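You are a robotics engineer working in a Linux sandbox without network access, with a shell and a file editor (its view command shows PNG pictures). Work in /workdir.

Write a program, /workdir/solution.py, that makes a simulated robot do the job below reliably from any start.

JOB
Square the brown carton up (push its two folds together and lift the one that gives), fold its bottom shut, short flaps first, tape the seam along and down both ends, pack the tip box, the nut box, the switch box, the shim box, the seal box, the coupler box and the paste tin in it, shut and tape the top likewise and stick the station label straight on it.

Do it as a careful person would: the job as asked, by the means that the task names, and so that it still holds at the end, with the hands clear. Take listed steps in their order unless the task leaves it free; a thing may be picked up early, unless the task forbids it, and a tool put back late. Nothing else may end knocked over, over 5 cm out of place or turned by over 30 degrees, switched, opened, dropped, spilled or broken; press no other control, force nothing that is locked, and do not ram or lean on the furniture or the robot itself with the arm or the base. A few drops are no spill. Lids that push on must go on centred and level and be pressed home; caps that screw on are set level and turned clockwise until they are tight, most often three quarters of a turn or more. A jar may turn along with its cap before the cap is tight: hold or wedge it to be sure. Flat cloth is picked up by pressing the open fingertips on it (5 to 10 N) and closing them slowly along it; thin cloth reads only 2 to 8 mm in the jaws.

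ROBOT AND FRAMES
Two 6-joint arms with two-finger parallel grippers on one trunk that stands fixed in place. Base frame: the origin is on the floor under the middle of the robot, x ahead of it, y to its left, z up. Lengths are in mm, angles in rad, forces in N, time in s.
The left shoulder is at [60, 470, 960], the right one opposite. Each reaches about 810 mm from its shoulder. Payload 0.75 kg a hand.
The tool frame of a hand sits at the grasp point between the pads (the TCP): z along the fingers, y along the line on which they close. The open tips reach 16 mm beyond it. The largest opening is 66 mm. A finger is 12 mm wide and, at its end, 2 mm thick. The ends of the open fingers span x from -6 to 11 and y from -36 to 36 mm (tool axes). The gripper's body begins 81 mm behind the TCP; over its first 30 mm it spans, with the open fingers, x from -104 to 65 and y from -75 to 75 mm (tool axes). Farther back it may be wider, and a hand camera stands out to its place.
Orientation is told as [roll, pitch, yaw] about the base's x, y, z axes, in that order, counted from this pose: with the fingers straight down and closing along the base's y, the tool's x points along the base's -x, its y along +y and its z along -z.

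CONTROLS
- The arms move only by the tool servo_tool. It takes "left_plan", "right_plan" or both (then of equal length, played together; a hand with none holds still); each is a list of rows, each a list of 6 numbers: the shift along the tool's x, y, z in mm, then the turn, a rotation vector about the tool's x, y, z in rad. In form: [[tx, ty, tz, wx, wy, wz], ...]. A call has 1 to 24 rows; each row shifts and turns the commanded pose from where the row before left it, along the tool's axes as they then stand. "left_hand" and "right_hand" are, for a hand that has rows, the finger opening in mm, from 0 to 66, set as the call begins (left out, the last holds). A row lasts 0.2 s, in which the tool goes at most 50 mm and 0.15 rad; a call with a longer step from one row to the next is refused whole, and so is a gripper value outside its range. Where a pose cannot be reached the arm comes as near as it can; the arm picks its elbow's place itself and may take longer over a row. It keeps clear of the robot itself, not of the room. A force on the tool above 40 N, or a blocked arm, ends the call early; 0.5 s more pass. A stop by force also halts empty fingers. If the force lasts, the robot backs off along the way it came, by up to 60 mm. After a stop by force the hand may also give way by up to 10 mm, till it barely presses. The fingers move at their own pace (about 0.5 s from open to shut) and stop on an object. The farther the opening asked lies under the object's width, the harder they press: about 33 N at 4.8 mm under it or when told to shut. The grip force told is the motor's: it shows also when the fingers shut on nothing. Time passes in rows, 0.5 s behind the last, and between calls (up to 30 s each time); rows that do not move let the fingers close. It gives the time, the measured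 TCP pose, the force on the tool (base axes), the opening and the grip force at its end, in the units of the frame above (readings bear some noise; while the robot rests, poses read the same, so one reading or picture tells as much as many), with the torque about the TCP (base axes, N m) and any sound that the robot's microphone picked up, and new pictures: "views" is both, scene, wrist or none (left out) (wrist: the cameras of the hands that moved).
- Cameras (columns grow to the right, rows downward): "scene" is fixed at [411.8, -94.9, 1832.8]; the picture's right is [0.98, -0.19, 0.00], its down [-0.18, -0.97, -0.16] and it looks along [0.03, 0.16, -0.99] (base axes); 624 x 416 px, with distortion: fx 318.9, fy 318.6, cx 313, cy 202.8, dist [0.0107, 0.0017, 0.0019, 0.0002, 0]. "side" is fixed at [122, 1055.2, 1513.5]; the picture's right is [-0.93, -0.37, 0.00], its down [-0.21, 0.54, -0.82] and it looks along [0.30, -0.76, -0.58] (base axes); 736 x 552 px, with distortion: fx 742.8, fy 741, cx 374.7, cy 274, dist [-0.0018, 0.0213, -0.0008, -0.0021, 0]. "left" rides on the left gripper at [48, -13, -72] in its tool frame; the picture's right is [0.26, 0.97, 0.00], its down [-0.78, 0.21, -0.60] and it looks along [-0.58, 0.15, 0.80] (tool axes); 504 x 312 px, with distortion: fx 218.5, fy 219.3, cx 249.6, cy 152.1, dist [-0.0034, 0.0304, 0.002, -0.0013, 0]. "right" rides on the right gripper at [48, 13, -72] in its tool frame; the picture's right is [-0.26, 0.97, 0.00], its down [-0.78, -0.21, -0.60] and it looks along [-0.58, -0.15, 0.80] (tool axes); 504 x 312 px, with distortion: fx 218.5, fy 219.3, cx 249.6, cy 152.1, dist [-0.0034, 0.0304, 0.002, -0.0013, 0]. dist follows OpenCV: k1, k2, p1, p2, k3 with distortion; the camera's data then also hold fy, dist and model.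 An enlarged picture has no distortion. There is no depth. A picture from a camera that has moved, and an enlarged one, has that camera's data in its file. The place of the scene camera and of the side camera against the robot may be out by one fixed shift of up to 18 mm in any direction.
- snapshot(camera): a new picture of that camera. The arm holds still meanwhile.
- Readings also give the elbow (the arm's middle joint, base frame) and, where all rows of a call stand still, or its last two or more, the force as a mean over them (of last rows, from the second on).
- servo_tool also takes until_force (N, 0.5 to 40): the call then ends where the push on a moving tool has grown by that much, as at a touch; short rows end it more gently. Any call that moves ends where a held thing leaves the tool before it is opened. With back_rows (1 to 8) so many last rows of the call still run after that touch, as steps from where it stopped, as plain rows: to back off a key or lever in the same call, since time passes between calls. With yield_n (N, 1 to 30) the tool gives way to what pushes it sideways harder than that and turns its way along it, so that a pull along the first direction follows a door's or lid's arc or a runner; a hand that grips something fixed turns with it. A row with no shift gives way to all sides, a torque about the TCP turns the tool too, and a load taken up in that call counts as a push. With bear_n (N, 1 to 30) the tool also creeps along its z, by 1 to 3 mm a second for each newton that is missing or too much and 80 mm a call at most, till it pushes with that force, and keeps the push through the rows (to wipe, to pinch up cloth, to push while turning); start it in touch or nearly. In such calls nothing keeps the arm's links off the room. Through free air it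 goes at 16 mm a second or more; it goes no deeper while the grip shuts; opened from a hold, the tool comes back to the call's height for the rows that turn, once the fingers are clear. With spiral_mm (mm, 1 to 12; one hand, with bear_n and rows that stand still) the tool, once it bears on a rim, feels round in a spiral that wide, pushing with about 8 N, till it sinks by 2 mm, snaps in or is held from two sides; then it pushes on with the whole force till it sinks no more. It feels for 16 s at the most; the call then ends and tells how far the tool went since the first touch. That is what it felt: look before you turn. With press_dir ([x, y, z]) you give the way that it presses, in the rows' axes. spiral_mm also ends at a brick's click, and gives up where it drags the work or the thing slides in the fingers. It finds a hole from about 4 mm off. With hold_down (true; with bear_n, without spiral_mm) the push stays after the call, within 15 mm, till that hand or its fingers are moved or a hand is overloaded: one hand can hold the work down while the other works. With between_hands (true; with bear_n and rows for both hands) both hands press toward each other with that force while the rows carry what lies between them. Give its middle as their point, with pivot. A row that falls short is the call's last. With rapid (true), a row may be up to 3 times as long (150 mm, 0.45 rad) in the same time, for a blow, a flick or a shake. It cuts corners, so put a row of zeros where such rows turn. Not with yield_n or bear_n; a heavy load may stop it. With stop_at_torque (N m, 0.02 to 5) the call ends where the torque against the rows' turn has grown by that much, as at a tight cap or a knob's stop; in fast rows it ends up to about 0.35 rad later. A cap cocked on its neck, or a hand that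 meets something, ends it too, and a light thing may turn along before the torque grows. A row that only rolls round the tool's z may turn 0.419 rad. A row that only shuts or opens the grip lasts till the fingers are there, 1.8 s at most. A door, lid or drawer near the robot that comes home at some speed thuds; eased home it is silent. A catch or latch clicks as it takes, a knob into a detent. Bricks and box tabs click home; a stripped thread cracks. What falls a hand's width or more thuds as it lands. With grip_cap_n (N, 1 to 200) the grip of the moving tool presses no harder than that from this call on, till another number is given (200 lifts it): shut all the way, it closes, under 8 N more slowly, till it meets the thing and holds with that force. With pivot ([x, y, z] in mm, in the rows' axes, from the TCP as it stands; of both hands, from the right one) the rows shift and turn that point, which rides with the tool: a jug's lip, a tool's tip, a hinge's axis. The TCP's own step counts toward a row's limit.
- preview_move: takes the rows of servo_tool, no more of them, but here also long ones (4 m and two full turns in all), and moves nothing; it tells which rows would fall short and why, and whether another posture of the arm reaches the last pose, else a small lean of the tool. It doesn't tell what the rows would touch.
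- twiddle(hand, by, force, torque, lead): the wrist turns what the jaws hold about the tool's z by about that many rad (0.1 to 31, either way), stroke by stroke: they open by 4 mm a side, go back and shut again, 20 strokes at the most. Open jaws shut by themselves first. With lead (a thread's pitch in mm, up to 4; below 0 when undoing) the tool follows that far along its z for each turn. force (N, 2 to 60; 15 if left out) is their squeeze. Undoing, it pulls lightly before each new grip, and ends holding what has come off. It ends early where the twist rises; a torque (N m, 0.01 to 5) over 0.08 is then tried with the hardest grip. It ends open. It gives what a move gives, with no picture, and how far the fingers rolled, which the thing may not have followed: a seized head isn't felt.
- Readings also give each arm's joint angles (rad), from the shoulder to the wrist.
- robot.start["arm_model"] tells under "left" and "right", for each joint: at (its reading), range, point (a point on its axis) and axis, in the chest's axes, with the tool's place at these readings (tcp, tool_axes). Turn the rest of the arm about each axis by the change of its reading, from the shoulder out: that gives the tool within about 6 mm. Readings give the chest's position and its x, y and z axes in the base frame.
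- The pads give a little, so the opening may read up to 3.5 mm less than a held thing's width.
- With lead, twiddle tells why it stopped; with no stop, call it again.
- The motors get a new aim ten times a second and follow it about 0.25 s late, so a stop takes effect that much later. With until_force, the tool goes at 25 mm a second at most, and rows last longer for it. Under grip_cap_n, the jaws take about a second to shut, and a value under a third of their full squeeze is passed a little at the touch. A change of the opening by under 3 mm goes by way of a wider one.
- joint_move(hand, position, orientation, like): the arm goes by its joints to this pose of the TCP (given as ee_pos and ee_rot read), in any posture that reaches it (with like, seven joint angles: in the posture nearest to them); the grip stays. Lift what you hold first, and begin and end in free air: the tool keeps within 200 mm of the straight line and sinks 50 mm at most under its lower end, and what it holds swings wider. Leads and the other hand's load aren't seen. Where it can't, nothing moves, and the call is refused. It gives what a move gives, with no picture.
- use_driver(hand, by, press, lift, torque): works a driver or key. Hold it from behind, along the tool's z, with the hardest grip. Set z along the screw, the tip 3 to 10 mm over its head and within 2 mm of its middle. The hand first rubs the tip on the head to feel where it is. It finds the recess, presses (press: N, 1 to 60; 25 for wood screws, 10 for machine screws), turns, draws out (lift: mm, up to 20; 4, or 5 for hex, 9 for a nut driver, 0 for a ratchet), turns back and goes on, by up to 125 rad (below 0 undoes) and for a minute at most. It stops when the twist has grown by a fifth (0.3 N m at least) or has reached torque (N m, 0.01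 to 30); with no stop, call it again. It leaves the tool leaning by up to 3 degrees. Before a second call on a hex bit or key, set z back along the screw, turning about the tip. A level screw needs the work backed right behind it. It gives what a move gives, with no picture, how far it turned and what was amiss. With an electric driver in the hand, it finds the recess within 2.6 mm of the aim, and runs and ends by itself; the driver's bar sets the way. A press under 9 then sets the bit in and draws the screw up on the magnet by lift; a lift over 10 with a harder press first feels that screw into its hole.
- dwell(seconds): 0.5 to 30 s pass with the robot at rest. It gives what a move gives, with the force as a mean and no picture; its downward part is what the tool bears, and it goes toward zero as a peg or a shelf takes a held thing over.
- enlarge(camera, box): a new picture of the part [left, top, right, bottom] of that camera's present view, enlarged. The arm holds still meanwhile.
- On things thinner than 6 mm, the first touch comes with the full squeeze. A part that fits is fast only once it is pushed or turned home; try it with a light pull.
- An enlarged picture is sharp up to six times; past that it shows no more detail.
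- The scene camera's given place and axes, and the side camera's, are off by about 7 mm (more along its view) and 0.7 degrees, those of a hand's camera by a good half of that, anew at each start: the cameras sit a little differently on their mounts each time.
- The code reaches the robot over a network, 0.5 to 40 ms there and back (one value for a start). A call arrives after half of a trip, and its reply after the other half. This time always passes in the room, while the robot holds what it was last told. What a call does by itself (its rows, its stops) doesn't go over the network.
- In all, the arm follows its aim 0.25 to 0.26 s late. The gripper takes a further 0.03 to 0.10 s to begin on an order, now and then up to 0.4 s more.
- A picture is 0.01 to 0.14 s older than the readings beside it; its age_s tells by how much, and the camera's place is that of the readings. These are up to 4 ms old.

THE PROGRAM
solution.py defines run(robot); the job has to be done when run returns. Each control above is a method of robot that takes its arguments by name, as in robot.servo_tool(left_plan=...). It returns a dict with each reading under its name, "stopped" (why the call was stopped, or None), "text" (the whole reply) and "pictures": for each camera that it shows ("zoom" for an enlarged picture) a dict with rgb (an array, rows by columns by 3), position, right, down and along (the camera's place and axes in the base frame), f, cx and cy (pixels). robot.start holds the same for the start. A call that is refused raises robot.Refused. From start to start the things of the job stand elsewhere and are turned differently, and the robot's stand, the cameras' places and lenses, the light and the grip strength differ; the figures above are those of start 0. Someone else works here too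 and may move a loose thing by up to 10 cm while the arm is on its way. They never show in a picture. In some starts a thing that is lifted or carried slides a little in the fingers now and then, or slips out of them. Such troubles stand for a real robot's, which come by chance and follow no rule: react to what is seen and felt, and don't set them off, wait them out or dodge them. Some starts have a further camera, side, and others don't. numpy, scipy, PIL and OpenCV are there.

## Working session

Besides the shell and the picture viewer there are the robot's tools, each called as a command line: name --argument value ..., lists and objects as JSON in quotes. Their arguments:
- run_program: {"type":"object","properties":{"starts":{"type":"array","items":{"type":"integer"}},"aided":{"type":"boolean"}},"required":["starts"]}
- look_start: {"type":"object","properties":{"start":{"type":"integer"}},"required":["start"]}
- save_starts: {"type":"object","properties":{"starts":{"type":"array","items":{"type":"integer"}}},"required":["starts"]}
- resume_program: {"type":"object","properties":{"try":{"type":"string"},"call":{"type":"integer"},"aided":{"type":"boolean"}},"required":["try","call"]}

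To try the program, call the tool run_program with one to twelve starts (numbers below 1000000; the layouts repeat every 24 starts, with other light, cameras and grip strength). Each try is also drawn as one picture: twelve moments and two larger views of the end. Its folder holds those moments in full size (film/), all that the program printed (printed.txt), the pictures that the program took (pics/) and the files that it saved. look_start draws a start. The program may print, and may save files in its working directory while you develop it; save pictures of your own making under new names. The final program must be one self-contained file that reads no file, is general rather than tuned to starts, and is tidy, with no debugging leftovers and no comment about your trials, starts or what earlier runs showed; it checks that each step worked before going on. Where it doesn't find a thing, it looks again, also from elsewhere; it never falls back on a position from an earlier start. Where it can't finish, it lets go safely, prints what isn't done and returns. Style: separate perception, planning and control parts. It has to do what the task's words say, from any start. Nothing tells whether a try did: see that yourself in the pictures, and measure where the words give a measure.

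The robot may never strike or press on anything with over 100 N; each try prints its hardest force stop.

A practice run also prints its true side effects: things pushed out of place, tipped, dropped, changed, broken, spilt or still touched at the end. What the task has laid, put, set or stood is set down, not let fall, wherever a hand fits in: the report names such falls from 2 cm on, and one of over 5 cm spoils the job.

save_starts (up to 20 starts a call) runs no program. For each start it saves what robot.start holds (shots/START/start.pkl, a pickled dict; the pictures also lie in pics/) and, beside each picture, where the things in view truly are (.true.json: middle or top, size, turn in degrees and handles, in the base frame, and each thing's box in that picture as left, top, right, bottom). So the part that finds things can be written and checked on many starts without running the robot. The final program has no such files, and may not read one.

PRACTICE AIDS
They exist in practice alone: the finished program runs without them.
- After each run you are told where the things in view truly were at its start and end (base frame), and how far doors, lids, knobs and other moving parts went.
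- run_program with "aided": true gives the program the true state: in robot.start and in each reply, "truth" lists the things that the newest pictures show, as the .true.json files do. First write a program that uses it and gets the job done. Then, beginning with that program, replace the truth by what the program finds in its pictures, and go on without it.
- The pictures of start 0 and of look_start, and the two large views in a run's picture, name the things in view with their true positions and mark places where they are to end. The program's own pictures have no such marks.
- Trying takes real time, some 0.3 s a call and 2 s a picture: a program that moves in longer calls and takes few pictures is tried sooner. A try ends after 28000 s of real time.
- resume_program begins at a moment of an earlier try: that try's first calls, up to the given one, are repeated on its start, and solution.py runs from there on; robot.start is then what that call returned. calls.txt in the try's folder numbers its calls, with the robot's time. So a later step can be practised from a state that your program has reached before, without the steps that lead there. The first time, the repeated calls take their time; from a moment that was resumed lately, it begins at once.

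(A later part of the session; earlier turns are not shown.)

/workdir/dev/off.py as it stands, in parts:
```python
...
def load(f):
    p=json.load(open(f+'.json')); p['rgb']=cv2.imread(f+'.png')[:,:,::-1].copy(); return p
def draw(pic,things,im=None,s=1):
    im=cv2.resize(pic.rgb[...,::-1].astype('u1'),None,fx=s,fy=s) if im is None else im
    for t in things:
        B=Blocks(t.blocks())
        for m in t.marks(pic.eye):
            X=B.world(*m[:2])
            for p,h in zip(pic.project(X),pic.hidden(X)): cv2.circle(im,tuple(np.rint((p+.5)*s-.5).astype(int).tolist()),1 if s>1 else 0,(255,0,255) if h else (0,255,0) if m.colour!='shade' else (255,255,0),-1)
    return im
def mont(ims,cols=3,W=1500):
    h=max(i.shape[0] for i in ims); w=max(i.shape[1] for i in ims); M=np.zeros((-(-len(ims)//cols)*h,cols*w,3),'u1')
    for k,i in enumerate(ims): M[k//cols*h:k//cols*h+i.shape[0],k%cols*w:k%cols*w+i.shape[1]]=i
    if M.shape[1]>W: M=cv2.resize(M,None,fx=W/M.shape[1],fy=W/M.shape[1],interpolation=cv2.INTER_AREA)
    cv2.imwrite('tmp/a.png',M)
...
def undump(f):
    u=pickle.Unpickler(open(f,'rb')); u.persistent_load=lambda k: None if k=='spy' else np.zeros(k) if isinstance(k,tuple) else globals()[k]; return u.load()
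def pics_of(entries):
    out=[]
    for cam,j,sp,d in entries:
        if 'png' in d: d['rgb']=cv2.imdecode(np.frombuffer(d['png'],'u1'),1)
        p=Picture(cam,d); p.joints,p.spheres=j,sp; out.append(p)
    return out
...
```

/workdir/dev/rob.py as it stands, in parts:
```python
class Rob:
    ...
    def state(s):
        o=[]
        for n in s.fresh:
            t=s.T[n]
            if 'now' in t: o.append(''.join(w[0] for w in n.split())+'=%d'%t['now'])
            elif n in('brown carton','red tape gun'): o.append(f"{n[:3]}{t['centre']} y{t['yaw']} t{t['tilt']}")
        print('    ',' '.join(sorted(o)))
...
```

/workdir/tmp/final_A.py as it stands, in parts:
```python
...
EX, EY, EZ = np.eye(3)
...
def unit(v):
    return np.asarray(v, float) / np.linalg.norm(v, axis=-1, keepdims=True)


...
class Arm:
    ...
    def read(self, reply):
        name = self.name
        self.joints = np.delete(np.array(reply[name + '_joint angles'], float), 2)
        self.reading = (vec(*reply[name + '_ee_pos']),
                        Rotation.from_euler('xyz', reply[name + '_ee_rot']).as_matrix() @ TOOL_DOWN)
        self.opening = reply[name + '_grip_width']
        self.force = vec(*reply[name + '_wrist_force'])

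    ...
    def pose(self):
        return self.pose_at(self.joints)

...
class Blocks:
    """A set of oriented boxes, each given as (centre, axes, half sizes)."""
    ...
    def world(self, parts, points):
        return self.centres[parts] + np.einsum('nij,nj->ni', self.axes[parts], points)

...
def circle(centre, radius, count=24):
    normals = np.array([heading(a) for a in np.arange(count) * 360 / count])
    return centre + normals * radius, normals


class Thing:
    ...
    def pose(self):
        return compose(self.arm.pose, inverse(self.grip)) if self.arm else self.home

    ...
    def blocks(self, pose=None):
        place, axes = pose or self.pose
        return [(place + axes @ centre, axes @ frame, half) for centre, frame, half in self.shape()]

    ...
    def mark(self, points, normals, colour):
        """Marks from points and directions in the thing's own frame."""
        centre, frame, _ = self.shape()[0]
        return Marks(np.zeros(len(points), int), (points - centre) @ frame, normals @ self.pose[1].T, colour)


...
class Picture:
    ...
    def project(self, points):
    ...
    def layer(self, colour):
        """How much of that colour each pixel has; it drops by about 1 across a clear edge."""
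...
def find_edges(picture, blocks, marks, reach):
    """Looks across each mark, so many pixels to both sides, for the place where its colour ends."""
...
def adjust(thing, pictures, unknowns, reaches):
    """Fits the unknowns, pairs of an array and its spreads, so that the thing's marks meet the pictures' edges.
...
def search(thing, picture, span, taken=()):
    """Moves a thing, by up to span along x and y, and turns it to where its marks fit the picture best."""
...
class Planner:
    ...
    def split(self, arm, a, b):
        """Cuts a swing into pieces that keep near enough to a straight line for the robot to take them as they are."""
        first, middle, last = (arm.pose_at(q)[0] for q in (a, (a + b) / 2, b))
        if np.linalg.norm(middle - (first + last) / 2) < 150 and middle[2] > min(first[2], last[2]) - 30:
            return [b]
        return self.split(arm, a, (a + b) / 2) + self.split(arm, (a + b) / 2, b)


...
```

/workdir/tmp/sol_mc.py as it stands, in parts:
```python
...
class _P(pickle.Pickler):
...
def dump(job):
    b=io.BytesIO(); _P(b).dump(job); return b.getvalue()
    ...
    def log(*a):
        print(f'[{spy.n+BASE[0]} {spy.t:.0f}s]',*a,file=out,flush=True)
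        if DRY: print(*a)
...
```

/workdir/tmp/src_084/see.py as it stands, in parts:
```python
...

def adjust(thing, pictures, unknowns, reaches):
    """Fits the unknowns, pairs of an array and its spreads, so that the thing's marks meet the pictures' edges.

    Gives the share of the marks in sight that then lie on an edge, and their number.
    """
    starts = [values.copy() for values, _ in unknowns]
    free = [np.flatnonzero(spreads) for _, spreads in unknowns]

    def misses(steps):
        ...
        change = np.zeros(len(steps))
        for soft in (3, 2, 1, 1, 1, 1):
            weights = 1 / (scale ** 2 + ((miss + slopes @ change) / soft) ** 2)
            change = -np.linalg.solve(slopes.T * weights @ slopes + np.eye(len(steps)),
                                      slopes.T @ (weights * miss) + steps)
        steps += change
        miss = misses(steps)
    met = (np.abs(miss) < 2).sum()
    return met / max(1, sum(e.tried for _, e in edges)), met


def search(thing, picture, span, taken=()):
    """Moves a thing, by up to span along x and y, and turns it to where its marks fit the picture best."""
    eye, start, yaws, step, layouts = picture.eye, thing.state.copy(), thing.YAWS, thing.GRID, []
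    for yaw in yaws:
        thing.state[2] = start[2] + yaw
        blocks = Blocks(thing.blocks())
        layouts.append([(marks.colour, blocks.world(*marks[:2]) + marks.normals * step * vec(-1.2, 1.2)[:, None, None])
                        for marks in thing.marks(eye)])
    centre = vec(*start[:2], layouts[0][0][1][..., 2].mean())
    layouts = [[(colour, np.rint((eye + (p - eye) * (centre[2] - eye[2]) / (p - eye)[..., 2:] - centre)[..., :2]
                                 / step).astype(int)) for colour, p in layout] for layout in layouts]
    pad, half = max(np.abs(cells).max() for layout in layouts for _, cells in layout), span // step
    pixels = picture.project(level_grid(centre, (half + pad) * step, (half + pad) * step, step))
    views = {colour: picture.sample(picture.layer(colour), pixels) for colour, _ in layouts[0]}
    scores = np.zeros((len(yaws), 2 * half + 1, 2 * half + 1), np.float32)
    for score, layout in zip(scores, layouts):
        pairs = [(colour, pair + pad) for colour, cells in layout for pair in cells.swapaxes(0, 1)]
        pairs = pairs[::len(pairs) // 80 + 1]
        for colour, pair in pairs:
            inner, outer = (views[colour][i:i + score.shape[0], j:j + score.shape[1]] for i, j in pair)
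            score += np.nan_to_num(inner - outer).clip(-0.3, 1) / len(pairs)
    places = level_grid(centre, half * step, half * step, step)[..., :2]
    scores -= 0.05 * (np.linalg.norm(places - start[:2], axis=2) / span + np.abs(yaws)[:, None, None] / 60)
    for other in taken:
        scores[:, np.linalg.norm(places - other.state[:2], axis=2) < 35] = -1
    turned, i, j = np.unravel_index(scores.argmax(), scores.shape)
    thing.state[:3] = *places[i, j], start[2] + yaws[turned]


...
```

```bash
cd /workdir && cat dev/off.py; grep -n "^class Good" -A95 src/things.py; python3 - <<'E'
import re,glob,numpy as np
R=[]
for f in sorted(glob.glob('runs/0[68][2-7]_start*/dev.txt')):
    for l in open(f):
        m=re.search(r'hold None (\S+) (\d+) \[(.*?)\] true \[(.*?)\] (\S+) roller err \[(.*?)\]',l)
        if m: R.append((f[5:-8],float(m[1]),int(m[2]),*map(float,m[3].split()),*map(float,m[4].split()),float(m[5]),*map(float,m[6].split())))
A=np.array([r[1:] for r in R]); np.set_printoptions(precision=1,suppress=True,linewidth=150)
print(len(A)); print(np.percentile(A*([100]+[1]*12),[0,5,25,50,75,95,100],axis=0))
for r in R:
    if r[7]<-183 or r[1]<.3 or abs(r[11])>5: print(r)
E
```

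```text
# offline helpers
import json,glob,time,sys,os
exec(''.join(open(f).read() for f in('src/geo.py','src/ctl.py','src/things.py','src/see.py','src/plan.py','src/job.py','dev/dbg.py','dev/truth.py') if os.path.exists(f)))
def load(f):
    p=json.load(open(f+'.json')); p['rgb']=cv2.imread(f+'.png')[:,:,::-1].copy(); return p
def draw(pic,things,im=None,s=1):
    im=cv2.resize(pic.rgb[...,::-1].astype('u1'),None,fx=s,fy=s) if im is None else im
    for t in things:
        B=Blocks(t.blocks())
        for m in t.marks(pic.eye):
            X=B.world(*m[:2])
            for p,h in zip(pic.project(X),pic.hidden(X)): cv2.circle(im,tuple(np.rint((p+.5)*s-.5).astype(int).tolist()),1 if s>1 else 0,(255,0,255) if h else (0,255,0) if m.colour!='shade' else (255,255,0),-1)
    return im
def mont(ims,cols=3,W=1500):
    h=max(i.shape[0] for i in ims); w=max(i.shape[1] for i in ims); M=np.zeros((-(-len(ims)//cols)*h,cols*w,3),'u1')
    for k,i in enumerate(ims): M[k//cols*h:k//cols*h+i.shape[0],k%cols*w:k%cols*w+i.shape[1]]=i
    if M.shape[1]>W: M=cv2.resize(M,None,fx=W/M.shape[1],fy=W/M.shape[1],interpolation=cv2.INTER_AREA)
    cv2.imwrite('tmp/a.png',M)
import io
def undump(f):
    u=pickle.Unpickler(open(f,'rb')); u.persistent_load=lambda k: None if k=='spy' else np.zeros(k) if isinstance(k,tuple) else globals()[k]; return u.load()
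def pics_of(entries):
    out=[]
    for cam,j,sp,d in entries:
        if 'png' in d: d['rgb']=cv2.imdecode(np.frombuffer(d['png'],'u1'),1)
        p=Picture(cam,d); p.joints,p.spheres=j,sp; out.append(p)
    return out
if os.path.exists('tmp/a.png'): os.remove('tmp/a.png')
132:class Good(Thing):
133-    """A box with a white label on its top."""
134-
135-    VIEW, GRID, YAWS = 160, 2, np.arange(-90, 90, 7.5)
136-    MASS, DEPTH = 0.1, 18.0     # DEPTH: how far the fingertips reach down its sides
137-    SPINS = (0, 180)            # the ways round in which the jaws can take it
138-
139-    def __init__(self, name, size, colour, slot):
140-        super().__init__(name, 470, 340)
141-        self.size, self.colour, self.slot = vec(*size), colour, slot
142-        self.upright = True
143-
144-    @property
145-    def height(self):
146-        return self.size[2] / 2
147-
148-    @property
149-    def grip(self):
150-        return tip_at(EZ * max(self.height - self.DEPTH, 7 - self.height), leaning(180, self.slot.lean, 0))
151-
152-    @property
153-    def opening(self):
154-        return min(self.size[1] + 18, 66)
155-
156-    def shape(self):
157-        return [(np.zeros(3), np.eye(3), self.size / 2)]
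158-
159-    def spheres(self):
160-        radius = self.size.min() / 2
161-        return np.array([(*(self.size / 2 - radius) * (i, j, -1), radius + 1) for i in (-1, 1) for j in (-1, 1)])
162-
163-    def variants(self):
164-        others = [copy.deepcopy(self) for _ in range(3)]
165-        for other, order in zip(others, ([2, 1, 0], [2, 0, 1], [1, 0, 2])):
166-            other.size, other.upright = np.sort(self.size)[order], False
167-        return others
168-
169-    def marks(self, eye):
170-        x, y, z = self.size / 2
171-        if not self.upright:
172-            return [Blocks(self.blocks()).outline(eye, self.colour, 6)]
173-        if self.colour == 'white':
174-            return [self.mark(*rectangle(x, y, z, 9), 'white')]
175-        points, normals = rectangle(0.9 * x, 0.76 * y, z, 9)
176-        return [self.mark(points, -normals, self.colour)]
177-
178-
179-class Tin(Good):
180-    """The round tin."""
181-
182-    YAWS, SPINS, LID = np.zeros(1), range(0, 360, 30), 8.0
183-    spreads = vec(6, 6, 0)
184-
185-    def variants(self):
186-        return []
187-
188-    def marks(self, eye):
189-        points, normals = circle(EZ * self.height, self.size[0] / 2, 36)
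190-        points[normals @ self.pose[1].T @ (eye - self.pose[0]) > 0, 2] -= self.LID
191-        return [self.mark(points, normals, self.colour)]
192-
193-
194-def packing_list():
195-    return [Good('tip box', (62, 42, 32), 'orange', Slot(76, -15, -26)),
196-            Good('nut box', (62, 45, 36), 'blue', Slot(76, -15, 9)),
197-            Good('switch box', (75, 36, 28), 'yellow', Slot(0, 12, 27)),
198-            Good('shim box', (60, 45, 22), 'green', Slot(0, 12, -28)),
199-            Good('seal box', (55, 45, 30), 'white', Slot(-75, 30, 26)),
200-            Good('coupler box', (70, 40, 30), 'red', Slot(0, 12, 1)),
201-            Tin('paste tin', (52, 52, 34), 'dark', Slot(-75, 30, -12))]
202-
203-
204-class Gun(Thing):
205-    """The tape gun. Its frame sits in the roller: x toward the nose, z along the roller."""
206-
207-    height = 29.0
208-    VIEW, GRID, YAWS = 250, 4, np.arange(-75, 76, 3)
209-    MASS, ROLLER, ROLL = 0.5, 12.0, vec(-106, 61, 0)
210-    PRESS = 6.0                     # the force on the roller at which the tape takes hold
211-    HOLD = (-178, 34.5, -3, 38)     # the fingertips' place on it and the hand's pitch
212-
213-    def __init__(self):
214-        super().__init__('tape gun', 620, -340)
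215-        self.hold = vec(*self.HOLD)
216-        self.standing = False       # whether a fall has left it on its roller and its tail
217-
218-    @property
219-    def home(self):
220-        place, axes = super().home
221-        if self.standing:
222-            return place + EZ * (self.ROLLER - self.height), axes @ turn(EY, -7) @ turn(EX, 90)
223-        return place, axes
224-
225-    @property
226-    def grip(self):
227-        return tip_at(self.hold[:3], aim(0, self.hold[3], 180))
61
[[  27.    12.  -194.6   34.5   -5.9   30.5 -190.5   27.1   -9.6   30.2  -12.7   -5.2   -8.8]
 [  33.    17.  -185.7   34.5   -4.6   30.8 -185.3   30.9   -8.3   30.6   -3.9   -3.3   -7.4]
 [  38.    21.  -180.3   34.5   -2.9   32.  -179.5   34.5   -5.5   31.7   -2.     2.2   -3.8]
 [  44.    22.  -178.6   34.5   -1.1   34.2 -178.3   36.1   -2.    34.2    0.7    3.6   -1.2]
 [  49.    25.  -176.1   34.5    0.2   36.9 -177.3   37.4   -0.4   36.8    2.6    5.5    1.9]
 [  55.    28.  -172.7   34.5    1.6   37.9 -176.1   39.8    3.5   37.7    5.6    7.7    6.8]
 [  57.    37.  -172.4   34.5    4.5   38.4 -174.9   40.6    6.2   38.1    5.9   20.1    8.2]]
('067_start75', 0.46, 23, -184.6, 34.5, -5.3, 31.9, -179.2, 35.7, -9.1, 32.2, 5.8, 3.3, -5.3)
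('084_start121', 0.49, 22, -182.2, 34.5, 1.6, 30.8, -183.1, 35.5, 1.1, 30.3, -0.7, 2.4, 0.6)
('084_start123', 0.39, 27, -185.5, 34.5, -4.2, 32.2, -180.1, 34.2, -8.3, 32.3, 5.9, 2.0, -3.8)
('084_start128', 0.54, 37, -192.8, 34.5, -1.7, 33.4, -187.6, 27.2, -7.8, 33.0, 5.6, -5.2, -4.3)
('084_start128', 0.53, 23, -194.6, 34.5, -0.3, 33.7, -190.5, 27.1, -7.2, 33.7, 4.5, -5.1, -7.4)
('084_start129', 0.41, 19, -185.7, 34.5, -1.6, 33.3, -180.2, 37.2, -2.9, 33.0, 5.9, 4.8, -0.5)
('086_start151', 0.27, 12, -172.5, 34.5, 0.6, 34.7, -185.3, 36.8, 0.9, 34.9, -12.7, 2.5, -1.1)
('086_start151', 0.44, 16, -187.0, 34.5, 1.6, 36.0, -187.1, 36.4, 1.6, 35.0, -0.1, 2.0, 4.0)
```

```bash
cd /workdir && grep "see paste" runs/086_start148/dev.txt | cut -c1-120 | awk 'NR<14 || NR>68'; grep -h "see paste" runs/08[46]_start*/dev.txt | grep True | awk '{print $7}' | sort | uniq -c | tr '\n' ' '
```

```text
[22 6s] see paste tin False 0.56 20 [470. 340.   0.] ERR [-180.  117.    0.]
[24 6s] see paste tin False 0.29 6 [470. 340.   0.] ERR [-180.  117.    0.]
[27 14s] see paste tin False 0.36 13 [470. 340.   0.] ERR [-180.  117.    0.]
[31 19s] see paste tin False 0.44 16 [470. 340.   0.] ERR [-180.  117.    0.]
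[36 25s] see paste tin False 0.36 13 [470. 340.   0.] ERR [-180.  117.    0.]
[39 30s] see paste tin False 0.50 18 [470. 340.   0.] ERR [-180.  117.    0.]
[42 31s] see paste tin False 0.86 6 [470. 340.   0.] ERR [-180.  117.    0.]
[46 38s] see paste tin False 0.00 0 [470. 340.   0.] ERR [-180.  117.    0.]
[63 46s] see paste tin False 0.56 20 [470. 340.   0.] ERR [-180.  117.    0.]
[65 46s] see paste tin False 0.43 6 [470. 340.   0.] ERR [-180.  117.    0.]
[68 54s] see paste tin False 0.28 10 [470. 340.   0.] ERR [-180.  117.    0.]
[72 59s] see paste tin False 0.67 2 [470. 340.   0.] ERR [-180.  117.    0.]
[77 65s] see paste tin False 0.47 17 [470. 340.   0.] ERR [-180.  117.    0.]
      1 0.64       1 0.72       1 0.78       1 0.90       3 0.92       2 0.94       4 0.97      36 1.00 
```

```bash
cd /workdir && grep "see paste" runs/086_start148/dev.txt | grep True | cut -c1-120; grep "see paste" runs/084_start125/dev.txt | cut -c1-120 | head -3; cat > tmp/t1.py <<'E'
exec(open('dev/off.py').read())
ims=[]
for f in ['runs/086_start148/see022.pkl','runs/086_start148/see024.pkl','runs/086_start148/see027.pkl','runs/086_start148/see031.pkl','runs/086_start148/see036.pkl',sorted(g for g in glob.glob('runs/084_start125/see02*.pkl') if undump(g)[0].name=='paste tin')[0]]:
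    th,a,k,tr,E=undump(f); P=pics_of(E)[0]
    t=copy.deepcopy(th); t.state[:]=tr
    ims.append(cv2.resize(draw(P,[t]),(500,400)))
    if 'see02' in f and P.camera.name=='scene' and '024' not in f:
        c=P.project(t.middle).astype(int); sl=np.s_[max(c[1]-60,0):c[1]+60,max(c[0]-75,0):c[0]+75]
        ims.append(cv2.resize(P.rgb[sl][...,::-1].astype('u1'),(500,400)))
        print(adjust(t,[P],[(t.state,t.spreads)],t.REACHES),t.state-tr,P.camera.grey)
mont(ims,4)
E
python3 tmp/t1.py
```

```text
[309 285s] see paste tin True 0.92 33 [667.8 212.9   0. ] ERR [ 17.8 -10.1   0. ]
[366 351s] see paste tin True 0.97 35 [652.8 222.1   0. ] ERR [ 2.8 -0.9  0. ]
[707 927s] see paste tin True 1.00 36 [657.2 224.5   0. ] ERR [7.2 1.5 0. ]
[22 6s] see paste tin True 0.97 35 [573.7 323.2   0. ] ERR [22.7 13.2  0. ]
[85 83s] see paste tin True 1.00 36 [573.5 323.2   0. ] ERR [22.5 13.2  0. ]
[141 152s] see paste tin True 1.00 36 [544.7 310.2   0. ] ERR [-6.3  0.2  0. ]
(np.float64(0.25), np.int64(9)) [-3.8 -1.1  0. ] [144.9 147.6 145.5]
(np.float64(0.2222222222222222), np.int64(8)) [-0.7  2.4  0. ] [130.3 133.1 133.9]
```

View /workdir/tmp/a.png

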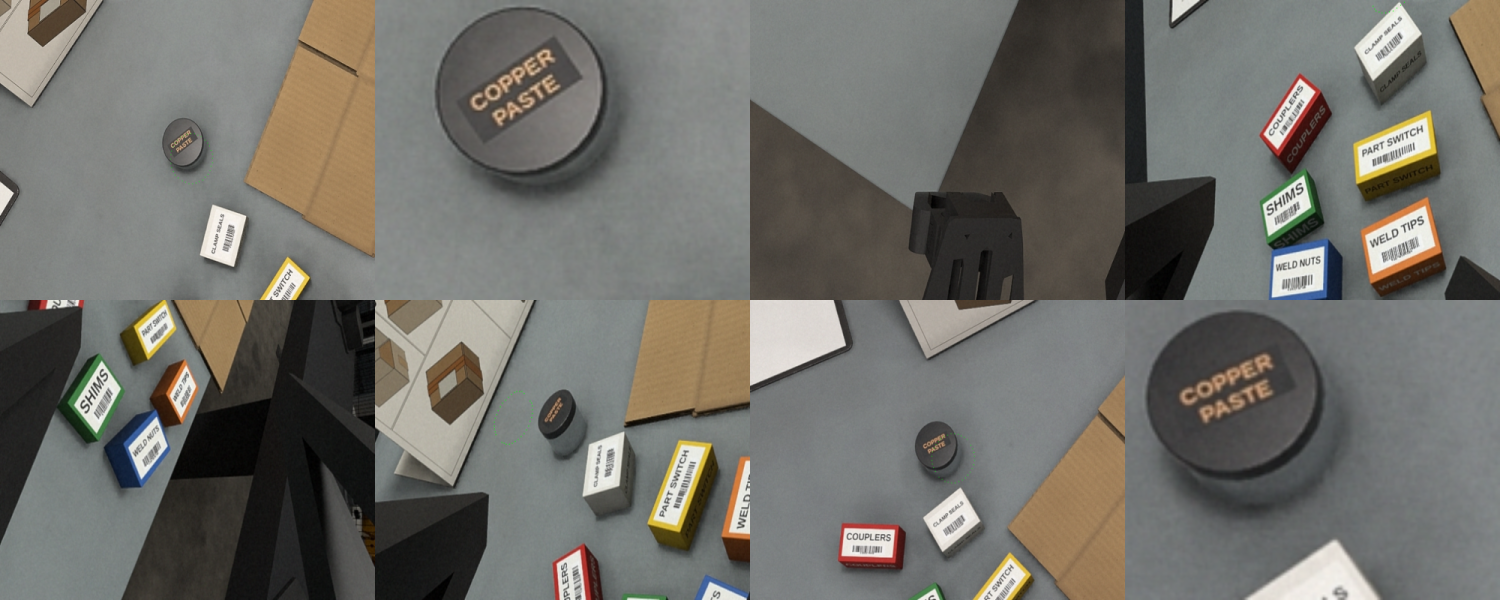

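```bash
cd /workdir && grep -n "'dark'" src/*.py; cat runs/084_start125/printed.txt; grep "see" runs/084_start125/dev.txt | grep False | cut -c1-100 | head; cat > tmp/t2.py <<'E'
exec(open('dev/off.py').read())
import re
D=[]; seen=set()
for d in sorted(glob.glob('runs/0[678]?_start*/dev.txt'))[::-1]:
    s=d.split('start')[1].split('/')[0]
    L=[l for l in open(d) if 'see paste tin' in l]
    if len(L)<3 or s in seen: continue
    seen.add(s)
    for l in L if s!='148' else L[:1]+[l for l in L if 'True' in l]:
        n=int(l[1:].split()[0])
        try: th,a,k,tr,E=undump(d[:-7]+f'see{n:03d}.pkl')
        except Exception as e: print(d,e); continue
        st=np.array(re.search(r'\d \[(.*?)\] ERR',l)[1].split(),float)
        D.append((d[:-7]+f'see{n:03d}.pkl','True' in l,float(l.split()[6]),st,E[0][0].name))
pickle.dump(D,open('tmp/tins.pkl','wb'))
print(len(D),len(seen))
ims=[]
for f,ok,sh,st,cam in sorted(D,key=lambda d:d[2])[:12]:
    print(f,ok,sh,cam)
    th,a,k,tr,E=undump(f); P=pics_of(E)[0]; th.state[:]=st if ok else (667,213,0)
    c=P.project(th.middle+EZ*17).astype(int); r=int(45*P.focal[0]/np.linalg.norm(P.eye-th.middle)); sl=np.s_[max(c[1]-r,0):c[1]+r,max(c[0]-r,0):c[0]+r]
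    ims.append(cv2.resize(draw(P,[th])[sl],(250,250)))
mont(ims,6)
E
python3 tmp/t2.py
```

```text
src/see.py:70:            elif colour == 'dark':
src/things.py:201:            Tin('paste tin', (52, 52, 34), 'dark', Slot(-75, 30, -12))]
While finding the things: the carton was out of sight
OK t=1158 real=2131
[69 76s] see carton False 0.57 96 [403.3  44.9 110.6   2.   90.    0.    0.    0.    0. ] ERR None
[70 76s] see carton False 0.56 95 [403.3  44.9 110.6   2.   90.    0.    0.    0.    0. ] ERR None
[132 152s] see carton False 0.56 95 [403.4  44.9 110.6   2.   90.    0.    0.    0.    0. ] ERR None
215 61
runs/079_start11/see330.pkl False 0.33 scene
runs/067_start75/see435.pkl False 0.44 left
runs/084_start128/see478.pkl False 0.47 leftTraceback (most recent call last):
  File "/workdir/tmp/t2.py", line 22, in <module>
    ims.append(cv2.resize(draw(P,[th])[sl],(250,250)))
               ~~~~~~~~~~^^^^^^^^^^^^^^^^^^^^^^^^^^^^
cv2.error: OpenCV(4.12.0) /io/opencv/modules/imgproc/src/resize.cpp:4208: error: (-215:Assertion failed) !ssize.empty() in function 'resize'
```

View /workdir/tmp/a.png

```text
The path /workdir/tmp/a.png does not exist. Please provide a valid path.
```

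```bash
cd /workdir && grep "see carton" runs/084_start125/dev.txt | cut -c1-100 | head -12;  cat > tmp/t2.py <<'E'
exec(open('dev/off.py').read())
D=pickle.load(open('tmp/tins.pkl','rb'))
ims=[]
for f,ok,sh,st,cam in sorted(D,key=lambda d:d[2])[:10]:
    print(f,ok,sh,cam)
    th,a,k,tr,E=undump(f); P=pics_of(E)[0]; th.state[:]=st if ok else (667,213,0) if '148' in f else tr
    c=P.project(th.middle+EZ*17).astype(int); r=int(55*P.focal[0]/np.linalg.norm(P.eye-th.middle)); sl=np.s_[max(c[1]-r,0):c[1]+r,max(c[0]-r,0):c[0]+r]
    im=draw(P,[th]); ims.append(cv2.resize(im[sl] if im[sl].size else im,(375,300)))
for n in ('069','132'):
    th,a,k,tr,E=undump(f'runs/084_start125/see{n}.pkl'); P=pics_of(E)[0]
    ims.append(cv2.resize(draw(P,[th]) if n=='069' else cv2.cvtColor((P.layer('brown')*255).astype('u1'),cv2.COLOR_GRAY2BGR),(375,300)))
mont(ims,4)
E
python3 tmp/t2.py
```

```text
[5 6s] see carton True 0.62 104 [403.3  44.9 110.6   2.   90.    0.    0.    0.    0. ] ERR None
[69 76s] see carton False 0.57 96 [403.3  44.9 110.6   2.   90.    0.    0.    0.    0. ] ERR None
[70 76s] see carton False 0.56 95 [403.3  44.9 110.6   2.   90.    0.    0.    0.    0. ] ERR None
[71 76s] see carton True 0.75 127 [403.2  44.4 110.6   2.   90.    0.    0.    0.    0. ] ERR None
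[76 83s] see carton True 0.60 102 [403.4  44.9 110.6   2.   90.    0.    0.    0.    0. ] ERR None
[132 152s] see carton False 0.56 95 [403.4  44.9 110.6   2.   90.    0.    0.    0.    0. ] ERR None
[146 168s] see carton True 0.95 123 [378.7  33.3 111.1   2.   90.    0.    0.    0.    0. ] ERR [-5.
[150 174s] see carton True 0.95 141 [381.1  36.5 110.8   2.   90.    0.    0.    0.    0. ] ERR [-5.
[152 178s] see carton True 0.97 146 [381.1  36.6 110.8   2.   90.    0.    0.    0.    0. ] ERR [-5.
[156 185s] see carton True 0.95 138 [381.9  38.4 110.9   2.   90.    0.    0.    0.    0. ] ERR [-5.
[161 193s] see carton True 0.98 156 [381.8  38.5 110.9   2.   90.    0.    0.    0.    0. ] ERR [-5.
[178 234s] see carton True 0.97 153 [366.8  83.4 109.   93.7  90.    0.    0.    0.    0. ] ERR [-3.
runs/079_start11/see330.pkl False 0.33 scene
runs/067_start75/see435.pkl False 0.44 left
runs/084_start128/see478.pkl False 0.47 left
runs/084_start123/see434.pkl False 0.47 left
runs/079_start3/see246.pkl False 0.5 left
runs/073_start4/see129.pkl False 0.5 left
runs/072_start9/see462.pkl False 0.5 left
runs/072_start27/see458.pkl False 0.5 left
runs/072_start104/see445.pkl False 0.5 left
runs/063_start56/see430.pkl False 0.5 left
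```

View /workdir/tmp/a.png

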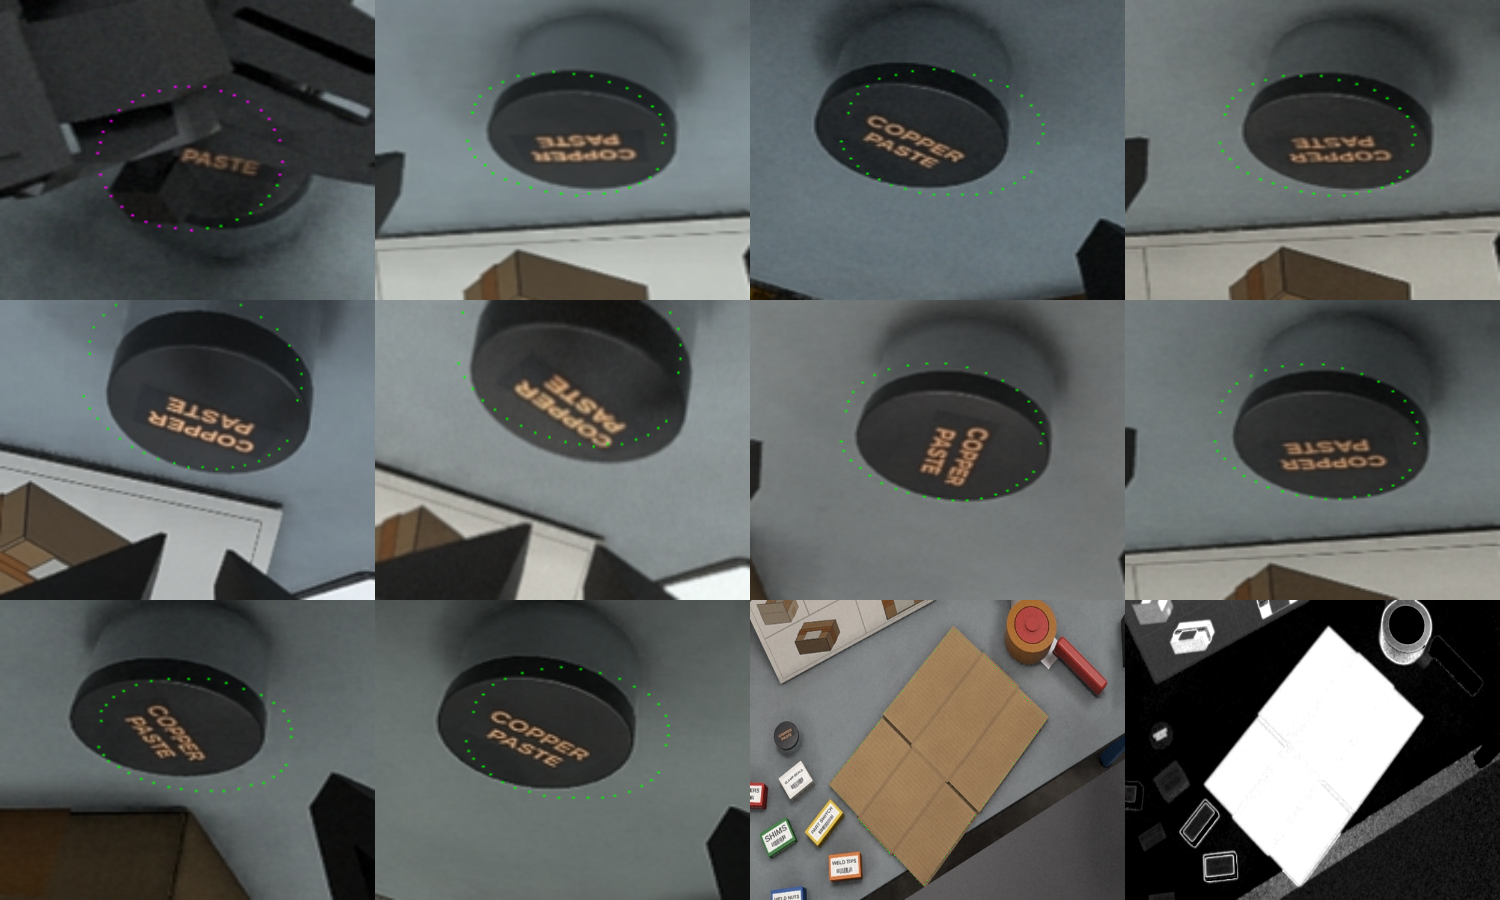

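```bash
cd /workdir && grep -n "REACHES" src/things.py; cat > tmp/t3.py <<'E'
exec(open('dev/off.py').read())
import re
src=open('src/see.py').read(); a=src.index('def adjust'); b=src.index('def search')
exec(src[a:b].replace("return met / max(1, sum(e.tried for _, e in edges)), met","n=max(1, sum(e.tried for _, e in edges)); return [round((np.abs(miss)<t).sum()/n,2) for t in (2,3,4)],n"))
seen=set()
for d in sorted(glob.glob('runs/0[678]?_start*/dev.txt'))[::-1]:
    if d<'runs/067': continue
    s=d.split('start')[1].split('/')[0]
    for l in open(d):
        m=re.match(r'\[(\d+) \S+ see (.*) False',l)
        if not m: continue
        try: th,a,k,tr,E=undump(d[:-7]+f'see{int(m[1]):03d}.pkl')
        except Exception as e: continue
        key=(s,m[2],E[0][0].name,int(m[1])//100)
        if key in seen: continue
        seen.add(key); P=pics_of(E)
        if isinstance(th,Gun) and not hasattr(th,'standing'): th.standing=False
        span=a[1] if len(a)>1 else k.get('span',110)
        search(th,P[0],span,a[2] if len(a)>2 else ()); sh,n=adjust(th,P,[(th.state,th.spreads)],th.REACHES)
        if sh[2]>.5 and sh[2]*n>12: print(d[5:-8],m[1],m[2],[p.camera.name for p in P],*sh,n,None if tr is None else (th.state-tr)[:5].round())
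print(len(seen))
E
python3 tmp/t3.py; grep -h -m1 "see carton" runs/0[5678]?_start*/dev.txt | grep "^\[[0-9] " | awk '{print $6}' | sort | head -12 | tr '\n' ' '
```

```text
72:    REACHES = (5, 4, 3)     # how far (pixels) its edges are sought, round by round
313:    VIEW, GRID, REACHES = 270, 5, (20, 12, 6, 4, 3)
086_start153 426 paste tin ['left'] 0.53 0.94 1.0 36 [ 1. -2.  0.]
086_start151 428 paste tin ['left'] 0.53 1.0 1.0 36 [-1. -1.  0.]
086_start148 22 paste tin ['scene'] 0.56 0.64 0.67 36 [11. -7.  0.]
086_start148 27 paste tin ['left'] 0.28 0.58 0.67 36 [-73. 132.   0.]
086_start148 104 paste tin ['scene'] 0.56 0.64 0.69 36 [11. -7.  0.]
086_start148 109 paste tin ['left'] 0.39 0.47 0.53 36 [-236.  152.    0.]
086_start148 200 paste tin ['left'] 0.39 0.5 0.56 36 [-65.   1.   0.]
086_start148 227 paste tin ['scene'] 0.53 0.67 0.72 36 [11. -7.  0.]
084_start128 478 paste tin ['left'] 0.47 1.0 1.0 36 [-5.  6.  0.]
084_start127 443 paste tin ['left'] 0.56 1.0 1.0 36 [-0.  1.  0.]
084_start125 69 carton ['scene'] 0.57 0.92 0.92 169 None
084_start125 132 carton ['scene'] 0.56 0.93 0.93 169 None
084_start124 194 tape gun ['scene'] 0.79 0.82 0.82 39 [6. 5. 1.]
084_start123 186 carton ['scene'] 0.57 0.72 0.82 65 [ 4.  5. -3. -4.  0.]
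084_start123 434 paste tin ['left'] 0.47 0.75 1.0 36 [1. 6. 0.]
084_start121 443 paste tin ['left'] 0.56 1.0 1.0 36 [ 0. -0.  0.]
083_start3 93 tape gun ['scene'] 0.56 0.63 0.63 43 [18. 54. -0.]
083_start3 94 tape gun ['right'] 0.37 0.5 0.52 62 [20. 54. -1.]
083_start3 103 tape gun ['scene'] 0.58 0.6 0.63 43 [18. 57.  0.]
083_start3 104 tape gun ['right'] 0.52 0.69 0.69 62 [22. 49. -2.]
081_start3 201 tape gun ['scene'] 0.47 0.73 0.82 73 [21. 30. 10.]
081_start3 205 tape gun ['right'] 0.57 0.74 0.74 72 [41. 32. 13.]
081_start3 317 tape gun ['scene'] 0.49 0.71 0.84 73 [21. 30. 10.]
079_start3 246 paste tin ['left'] 0.5 1.0 1.0 36 [4. 5. 0.]
078_start27 636 tape gun ['scene'] 0.61 0.68 0.68 120 [-12.  55.   0.]
078_start27 701 tape gun ['scene'] 0.56 0.58 0.58 100 [-29.  32.   0.]
073_start4 129 paste tin ['left'] 0.5 1.0 1.0 28 [5. 4. 0.]
073_start3 94 paste tin ['scene'] 1.0 1.0 1.0 14 [4. 3. 0.]
073_start3 95 paste tin ['left'] 0.53 0.7 0.93 30 [3. 4. 0.]
072_start96 283 carton ['scene'] 0.58 0.94 0.94 139 [ 2.  1.  0. -1. -0.]
072_start96 305 carton ['scene'] 0.58 0.94 0.94 139 [ 2.  1.  0. -1. -0.]
072_start9 462 paste tin ['left'] 0.5 1.0 1.0 36 [ 4. -2.  0.]
072_start7 295 carton ['scene'] 0.54 0.76 0.88 147 [-43.   1.  -1.  -2. -90.]
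072_start7 310 carton ['scene'] 0.54 0.81 0.89 147 [-43.   1.  -1.  -2. -90.]
072_start27 458 paste tin ['left'] 0.5 1.0 1.0 36 [3. 3. 0.]
072_start2 305 carton ['scene'] 0.51 0.84 0.88 147 [-41.  -0.  -2.  -2. -90.]
072_start104 445 paste tin ['left'] 0.5 1.0 1.0 36 [-5.  8.  0.]
067_start81 449 paste tin ['left'] 0.58 1.0 1.0 36 [ 3. -2.  0.]
067_start79 187 carton ['scene'] 0.6 0.63 0.67 87 [ 1.  7. -0. -1.  0.]
067_start79 437 paste tin ['left'] 0.53 1.0 1.0 36 [-1.  1.  0.]
067_start75 435 paste tin ['left'] 0.44 0.56 1.0 36 [1. 4. 0.]
067_start74 449 coupler box ['scene'] 0.43 0.43 0.51 49 [ 4. 25. -1.]
067_start74 453 coupler box ['left'] 0.52 0.77 0.77 31 [ -5.  31. -10.]
63
0.56 0.61 0.62 0.62 0.68 0.69 0.70 0.71 0.71 0.73 0.73 0.73 
```

```bash
cd /workdir && cat > tmp/t4.py <<'E'
exec(open('dev/off.py').read())
D=pickle.load(open('tmp/tins.pkl','rb'))
D+=[(f'runs/086_start148/see{n}.pkl',False,0,None,'scene') for n in (104,227)]+[(f'runs/086_start148/see{n}.pkl',False,0,None,'none') for n in ('024','027','031',109,200)]
data=[]
for f,ok,sh,st,cam in D:
    th,a,k,tr,E=undump(f); data.append((f,th,a,tr,pics_of(E),cam,st if ok else None))
def test(name,r,lid,fn,show=6):
    R=[]
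    for f,th,a,tr,P,cam,st in data:
        t=copy.deepcopy(th); t.size[0]=2*r; t.LID=lid; p=P[0]; p.layers={}
        p.layers['dark']=fn(p).astype('f4')
        if cam=='scene' and st is not None and '148' not in f: t.state[:]=st+(7,-9,0); span=30
        else: span=a[1] if len(a)>1 else 110
        search(t,p,span,a[2] if len(a)>2 else ()); sh,n=adjust(t,P,[(t.state,t.spreads)],t.REACHES); R.append((round(sh,2),int(n),f[5:-4],cam,(t.state-tr)[:2].round().tolist()))
    print(name)
    for c in ('scene','left','none'): print('  ',c,*[f'{x[0]}/{x[1]} {x[2][9:]} {x[4]};' for x in sorted(R) if x[3]==c][:show])
def base(p): return -np.log((cv2.GaussianBlur(p.rgb,(0,0),.7)/p.camera.grey).max(2)+.1)/.35
test('now',26,8,base)
test('r25',25,8,base)
test('r25 gain2',25,8,lambda p:2*base(p))
test('r25.3 close',25.3,8,lambda p:cv2.morphologyEx(base(p),cv2.MORPH_CLOSE,np.ones((15,15))))
test('r25.5 dil',25.5,8,lambda p:cv2.dilate(base(p),np.ones((3,3))))
test('r25.5 dil 1.5',25.5,8,lambda p:1.5*cv2.dilate(base(p),np.ones((3,3))))
E
time python3 tmp/t4.py
```

```text
Traceback (most recent call last):
  File "/workdir/tmp/t4.py", line 18, in <module>
    test('now',26,8,base)
    ~~~~^^^^^^^^^^^^^^^^^
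  File "/workdir/tmp/t4.py", line 14, in test
    search(t,p,span,a[2] if len(a)>2 else ()); sh,n=adjust(t,P,[(t.state,t.spreads)],t.REACHES); R.append((round(sh,2),int(n),f[5:-4],cam,(t.state-tr)[:2].round().tolist()))
    ~~~~~~^^^^^^^^^^^^^^^^^^^^^^^^^^^^^^^^^^^
  File "<string>", line 1012, in search
  File "<string>", line 588, in marks
AttributeError: 'Good' object has no attribute 'upright'

real	0m10.200s
user	0m8.398s
sys	0m1.022s
```

```bash
cd /workdir && sed -i 's/t=copy.deepcopy(th); t.size/t=packing_list()[-1]; t.state[:]=th.state; t.size/' tmp/t4.py && time python3 tmp/t4.py
```

```text
now
   scene 0.33/1 11/see330 [67.0, 2.0]; 0.53/19 148/see227 [11.0, -7.0]; 0.53/19 148/see309 [11.0, -7.0]; 0.56/20 148/see022 [11.0, -7.0]; 0.56/20 148/see104 [11.0, -7.0]; 0.6/3 3/see245 [-27.0, -19.0];
   left 0.44/16 75/see435 [1.0, 4.0]; 0.47/17 123/see434 [1.0, 6.0]; 0.47/17 128/see478 [-5.0, 6.0]; 0.5/14 4/see129 [5.0, 4.0]; 0.5/16 33/see438 [1.0, -2.0]; 0.5/18 56/see430 [-4.0, 8.0];
   none 0.28/10 148/see027 [-73.0, 132.0]; 0.38/8 148/see024 [-316.0, 406.0]; 0.39/14 148/see109 [-236.0, 152.0]; 0.39/14 148/see200 [-65.0, 1.0]; 0.42/11 148/see031 [-181.0, 237.0];
r25
   scene 0.33/1 11/see330 [52.0, 84.0]; 0.42/15 34/see078 [-4.0, -0.0]; 0.44/16 153/see022 [-4.0, 10.0]; 0.44/16 153/see078 [-4.0, 3.0]; 0.53/19 148/see022 [10.0, -6.0]; 0.56/20 34/see022 [-8.0, -6.0];
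   left 0.53/16 4/see129 [3.0, 4.0]; 0.67/24 75/see435 [-0.0, 5.0]; 0.69/22 35/see443 [7.0, -9.0]; 0.81/22 32/see434 [-4.0, 9.0]; 0.95/21 30/see450 [3.0, -1.0]; 0.96/24 31/see435 [-1.0, -0.0];
   none 0.32/7 148/see024 [-315.0, 405.0]; 0.33/12 148/see027 [-185.0, 40.0]; 0.39/14 148/see109 [-192.0, 157.0]; 0.47/17 148/see031 [-238.0, 238.0]; 0.5/18 148/see200 [-65.0, 2.0];
r25 gain2
   scene 0.53/19 148/see022 [10.0, -6.0]; 0.53/19 148/see366 [-5.0, 3.0]; 0.56/20 148/see104 [10.0, -6.0]; 0.58/21 148/see227 [10.0, -6.0]; 0.61/22 35/see022 [-22.0, -1.0]; 0.61/22 148/see309 [10.0, -6.0];
   left 0.53/16 4/see129 [3.0, 4.0]; 0.67/24 75/see435 [-0.0, 5.0]; 0.69/22 35/see443 [7.0, -9.0]; 0.81/22 32/see434 [-4.0, 9.0]; 0.95/21 30/see450 [3.0, -1.0]; 0.96/24 31/see435 [-1.0, -0.0];
   none 0.33/12 148/see109 [-235.0, 129.0]; 0.44/16 148/see027 [-185.0, 41.0]; 0.44/16 148/see031 [-221.0, 230.0]; 0.45/10 148/see024 [-315.0, 406.0]; 0.5/18 148/see200 [-65.0, 2.0];
r25.3 close
   scene 0.5/1 11/see330 [64.0, 4.0]; 0.53/19 148/see022 [10.0, -7.0]; 0.53/19 148/see104 [10.0, -7.0]; 0.56/20 35/see022 [-21.0, -1.0]; 0.56/20 148/see227 [11.0, -6.0]; 0.56/20 148/see309 [10.0, -6.0];
   left 0.5/14 4/see129 [3.0, 4.0]; 0.53/19 75/see435 [0.0, 5.0]; 0.56/20 123/see434 [-0.0, 6.0]; 0.67/24 3/see246 [3.0, 5.0]; 0.73/19 32/see434 [-4.0, 9.0]; 0.79/23 5/see382 [-6.0, 1.0];
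   none 0.0/0 148/see109 [-138.0, 347.0]; 0.31/11 148/see027 [-214.0, 44.0]; 0.36/8 148/see024 [-315.0, 405.0]; 0.42/15 148/see200 [-65.0, 2.0]; 0.44/16 148/see031 [-239.0, 237.0];
r25.5 dil
   scene 0.53/19 148/see104 [10.0, -6.0]; 0.56/20 35/see022 [-22.0, -0.0]; 0.56/20 148/see022 [10.0, -6.0]; 0.58/21 148/see227 [10.0, -6.0]; 0.58/21 148/see309 [9.0, -5.0]; 0.67/2 11/see330 [72.0, 1.0];
   left 0.23/6 4/see129 [3.0, 3.0]; 0.41/13 35/see443 [7.0, -9.0]; 0.53/19 100/see435 [3.0, 0.0]; 0.53/19 124/see443 [6.0, 3.0]; 0.58/21 76/see442 [3.0, 7.0]; 0.58/21 148/see707 [6.0, 2.0];
   none 0.36/8 148/see024 [-315.0, 405.0]; 0.36/13 148/see027 [-185.0, 40.0]; 0.36/13 148/see109 [-190.0, 157.0]; 0.5/18 148/see031 [-238.0, 239.0]; 0.5/18 148/see200 [-66.0, 3.0];
r25.5 dil 1.5
   scene 0.56/20 148/see104 [9.0, -6.0]; 0.58/21 148/see022 [9.0, -6.0]; 0.58/21 148/see227 [10.0, -6.0]; 0.58/21 148/see309 [9.0, -5.0]; 0.69/25 59/see022 [-13.0, 15.0]; 0.72/26 35/see022 [-14.0, -8.0];
   left 0.23/6 4/see129 [3.0, 3.0]; 0.41/13 35/see443 [7.0, -9.0]; 0.53/19 100/see435 [3.0, 0.0]; 0.53/19 124/see443 [6.0, 3.0]; 0.58/21 76/see442 [3.0, 7.0]; 0.58/21 148/see707 [6.0, 2.0];
   none 0.32/7 148/see024 [-315.0, 405.0]; 0.36/13 148/see109 [-190.0, 157.0]; 0.47/17 148/see027 [-185.0, 40.0]; 0.47/17 148/see031 [-238.0, 238.0]; 0.5/18 148/see200 [-67.0, 3.0];
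real	0m47.859s
user	0m46.793s
sys	0m0.785s
```

```bash
cd /workdir && sed -n '1,/^def base/p' tmp/t4.py > tmp/t5.py && cat >> tmp/t5.py <<'E'
class T2(Tin):
    def marks(self, eye):
        points, normals = circle(EZ * (self.par[1]-17), self.par[0], 36)
        points[normals @ self.pose[1].T @ (eye - self.pose[0]) > 0, 2] -= self.par[2]
        return [self.mark(points, normals, self.colour)]
for cam in ('scene','left'):
  for par in [(26,34,8),(26.5,34,8),(27,34,8),(27.5,34,8),(27,34,5),(27,30,8),(27,28,8),(27,26,8),(26,30,8),(26.5,28,8),(26.5,28,7)]:
    R=[]
    for f,th,a,tr,P,c,st in data:
        if c!=cam: continue
        t=T2('paste tin',(52,52,34),'dark',None); t.par=par; t.state[:]=st if st is not None else tr
        search(t,P[0],30); sh,n=adjust(t,P,[(t.state,t.spreads)],t.REACHES)
        if n<15: continue
        B=Blocks(t.blocks()); e=find_edges(P[0],B,t.marks(P[0].eye)[0],4); m=((P[0].project(B.world(e.parts,e.points))-e.pixels)*e.across).sum(1)
        R.append((sh,m.mean(),m.std(),np.linalg.norm((t.state-tr)[:2]),(t.state-tr)[:2]@unit((P[0].eye-t.middle)[:2])))
        if '148/see022' in f and par[0]==26 and par[1]==34: print(m.round(1))
    R=np.array(R); print(cam,par,np.sort(R[:,0])[:4].round(2),np.percentile(R[:,1],[0,50,100]).round(1),np.median(R[:,2:],0).round(2))
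E
python3 tmp/t5.py; python3 -c "
import json
print([t for t in (lambda j: j if isinstance(j,list) else j['things'])(json.load(open('/workdir/shots/1/pics/000_scene.true.json'))) if 'tin' in t['name']])"
```

```text
[ 0.3  0.4  0.3  0.1  0.   0.2  0.  -0.1 -0.9 -1.  -3.6 -3.7  0.   0.1  0.3  0.4  0.4  0.5  0.4  0.4  0.3  0.2 -0.  -0.2 -0.3 -0.4 -0.3 -0.2 -0.1  0.2  0.1  0.1  0.1  0.3  0.3  0.4]
scene (26, 34, 8) [0.6 0.9 0.9 0.9] [-0.3  0.6  1.2] [0.3 6.3 0.1]
scene (26.5, 34, 8) [0.5 0.6 0.6 0.6] [0.  1.3 1.9] [ 0.7  6.2 -0.3]
scene (27, 34, 8) [0.4 0.4 0.4 0.5] [0.4 1.8 2.3] [ 1.4  6.7 -0.6]
scene (27.5, 34, 8) [0.4 0.4 0.4 0.4] [-0.3  2.1  2.5] [ 1.7  7.5 -0.6]
scene (27, 34, 5) [0.5 0.5 0.5 0.5] [0.2 1.4 2. ] [0.7 6.5 0.4]
scene (27, 30, 8) [0.5 0.5 0.5 0.5] [0.3 1.7 2.2] [ 1.3  7.4 -2.5]
scene (27, 28, 8) [0.4 0.4 0.4 0.5] [0.3 1.7 2.2] [ 1.2  7.8 -3. ]
scene (27, 26, 8) [0.4 0.4 0.4 0.5] [0.2 1.6 2.2] [ 1.2  7.8 -3.7]
scene (26, 30, 8) [0.6 0.9 0.9 0.9] [-0.4  0.5  1.1] [ 0.3  6.6 -1.8]
scene (26.5, 28, 8) [0.6 0.6 0.6 0.6] [-0.1  1.1  1.7] [ 0.4  7.2 -2.6]
scene (26.5, 28, 7) [0.6 0.6 0.7 0.8] [-0.2  0.9  1.5] [ 0.3  7.  -2.4]
left (26, 34, 8) [0.4 0.5 0.5 0.5] [-1.7  1.   2.3] [ 0.8  5.4 -1.7]
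left (26.5, 34, 8) [0.4 0.4 0.4 0.4] [-0.9  1.5  2.4] [ 1.1  5.5 -2.4]
left (27, 34, 8) [0.4 0.4 0.4 0.4] [-0.1  1.9  2.5] [ 1.4  5.8 -3.2]
left (27.5, 34, 8) [0.4 0.4 0.4 0.4] [0.7 2.  2.4] [ 1.4  7.  -4.8]
left (27, 34, 5) [0.4 0.5 0.5 0.5] [-1.   1.4  2.1] [ 1.   4.7 -0.4]
left (27, 30, 8) [0.4 0.5 0.5 0.5] [-0.2  0.9  2.1] [ 0.6  7.7 -6. ]
left (27, 28, 8) [0.4 0.5 0.7 0.8] [-1.2  0.3  1.6] [ 0.4  8.9 -7.7]
left (27, 26, 8) [0.5 0.5 0.7 0.9] [-1.6 -0.4  1. ] [ 0.3 10.3 -9.3]
left (26, 30, 8) [0.5 0.8 0.9 0.9] [-1.6 -0.3  1.1] [ 0.3  6.8 -4.9]
left (26.5, 28, 8) [0.5 0.6 0.8 0.8] [-1.6 -0.3  1.1] [ 0.3  8.5 -7.1]
left (26.5, 28, 7) [0.5 0.6 0.6 0.6] [-1.8 -0.6  0.9] [ 0.4  8.  -6.4]
[{'name': 'paste tin', 'centre': [563.0, 382.0, 757.0], 'size': [52.0, 52.0, 34.0], 'yaw': -63.0, 'tilt': 0, 'foot_top_z': [740.0, 774.0], 'box': [151, 130, 173, 152]}]
```

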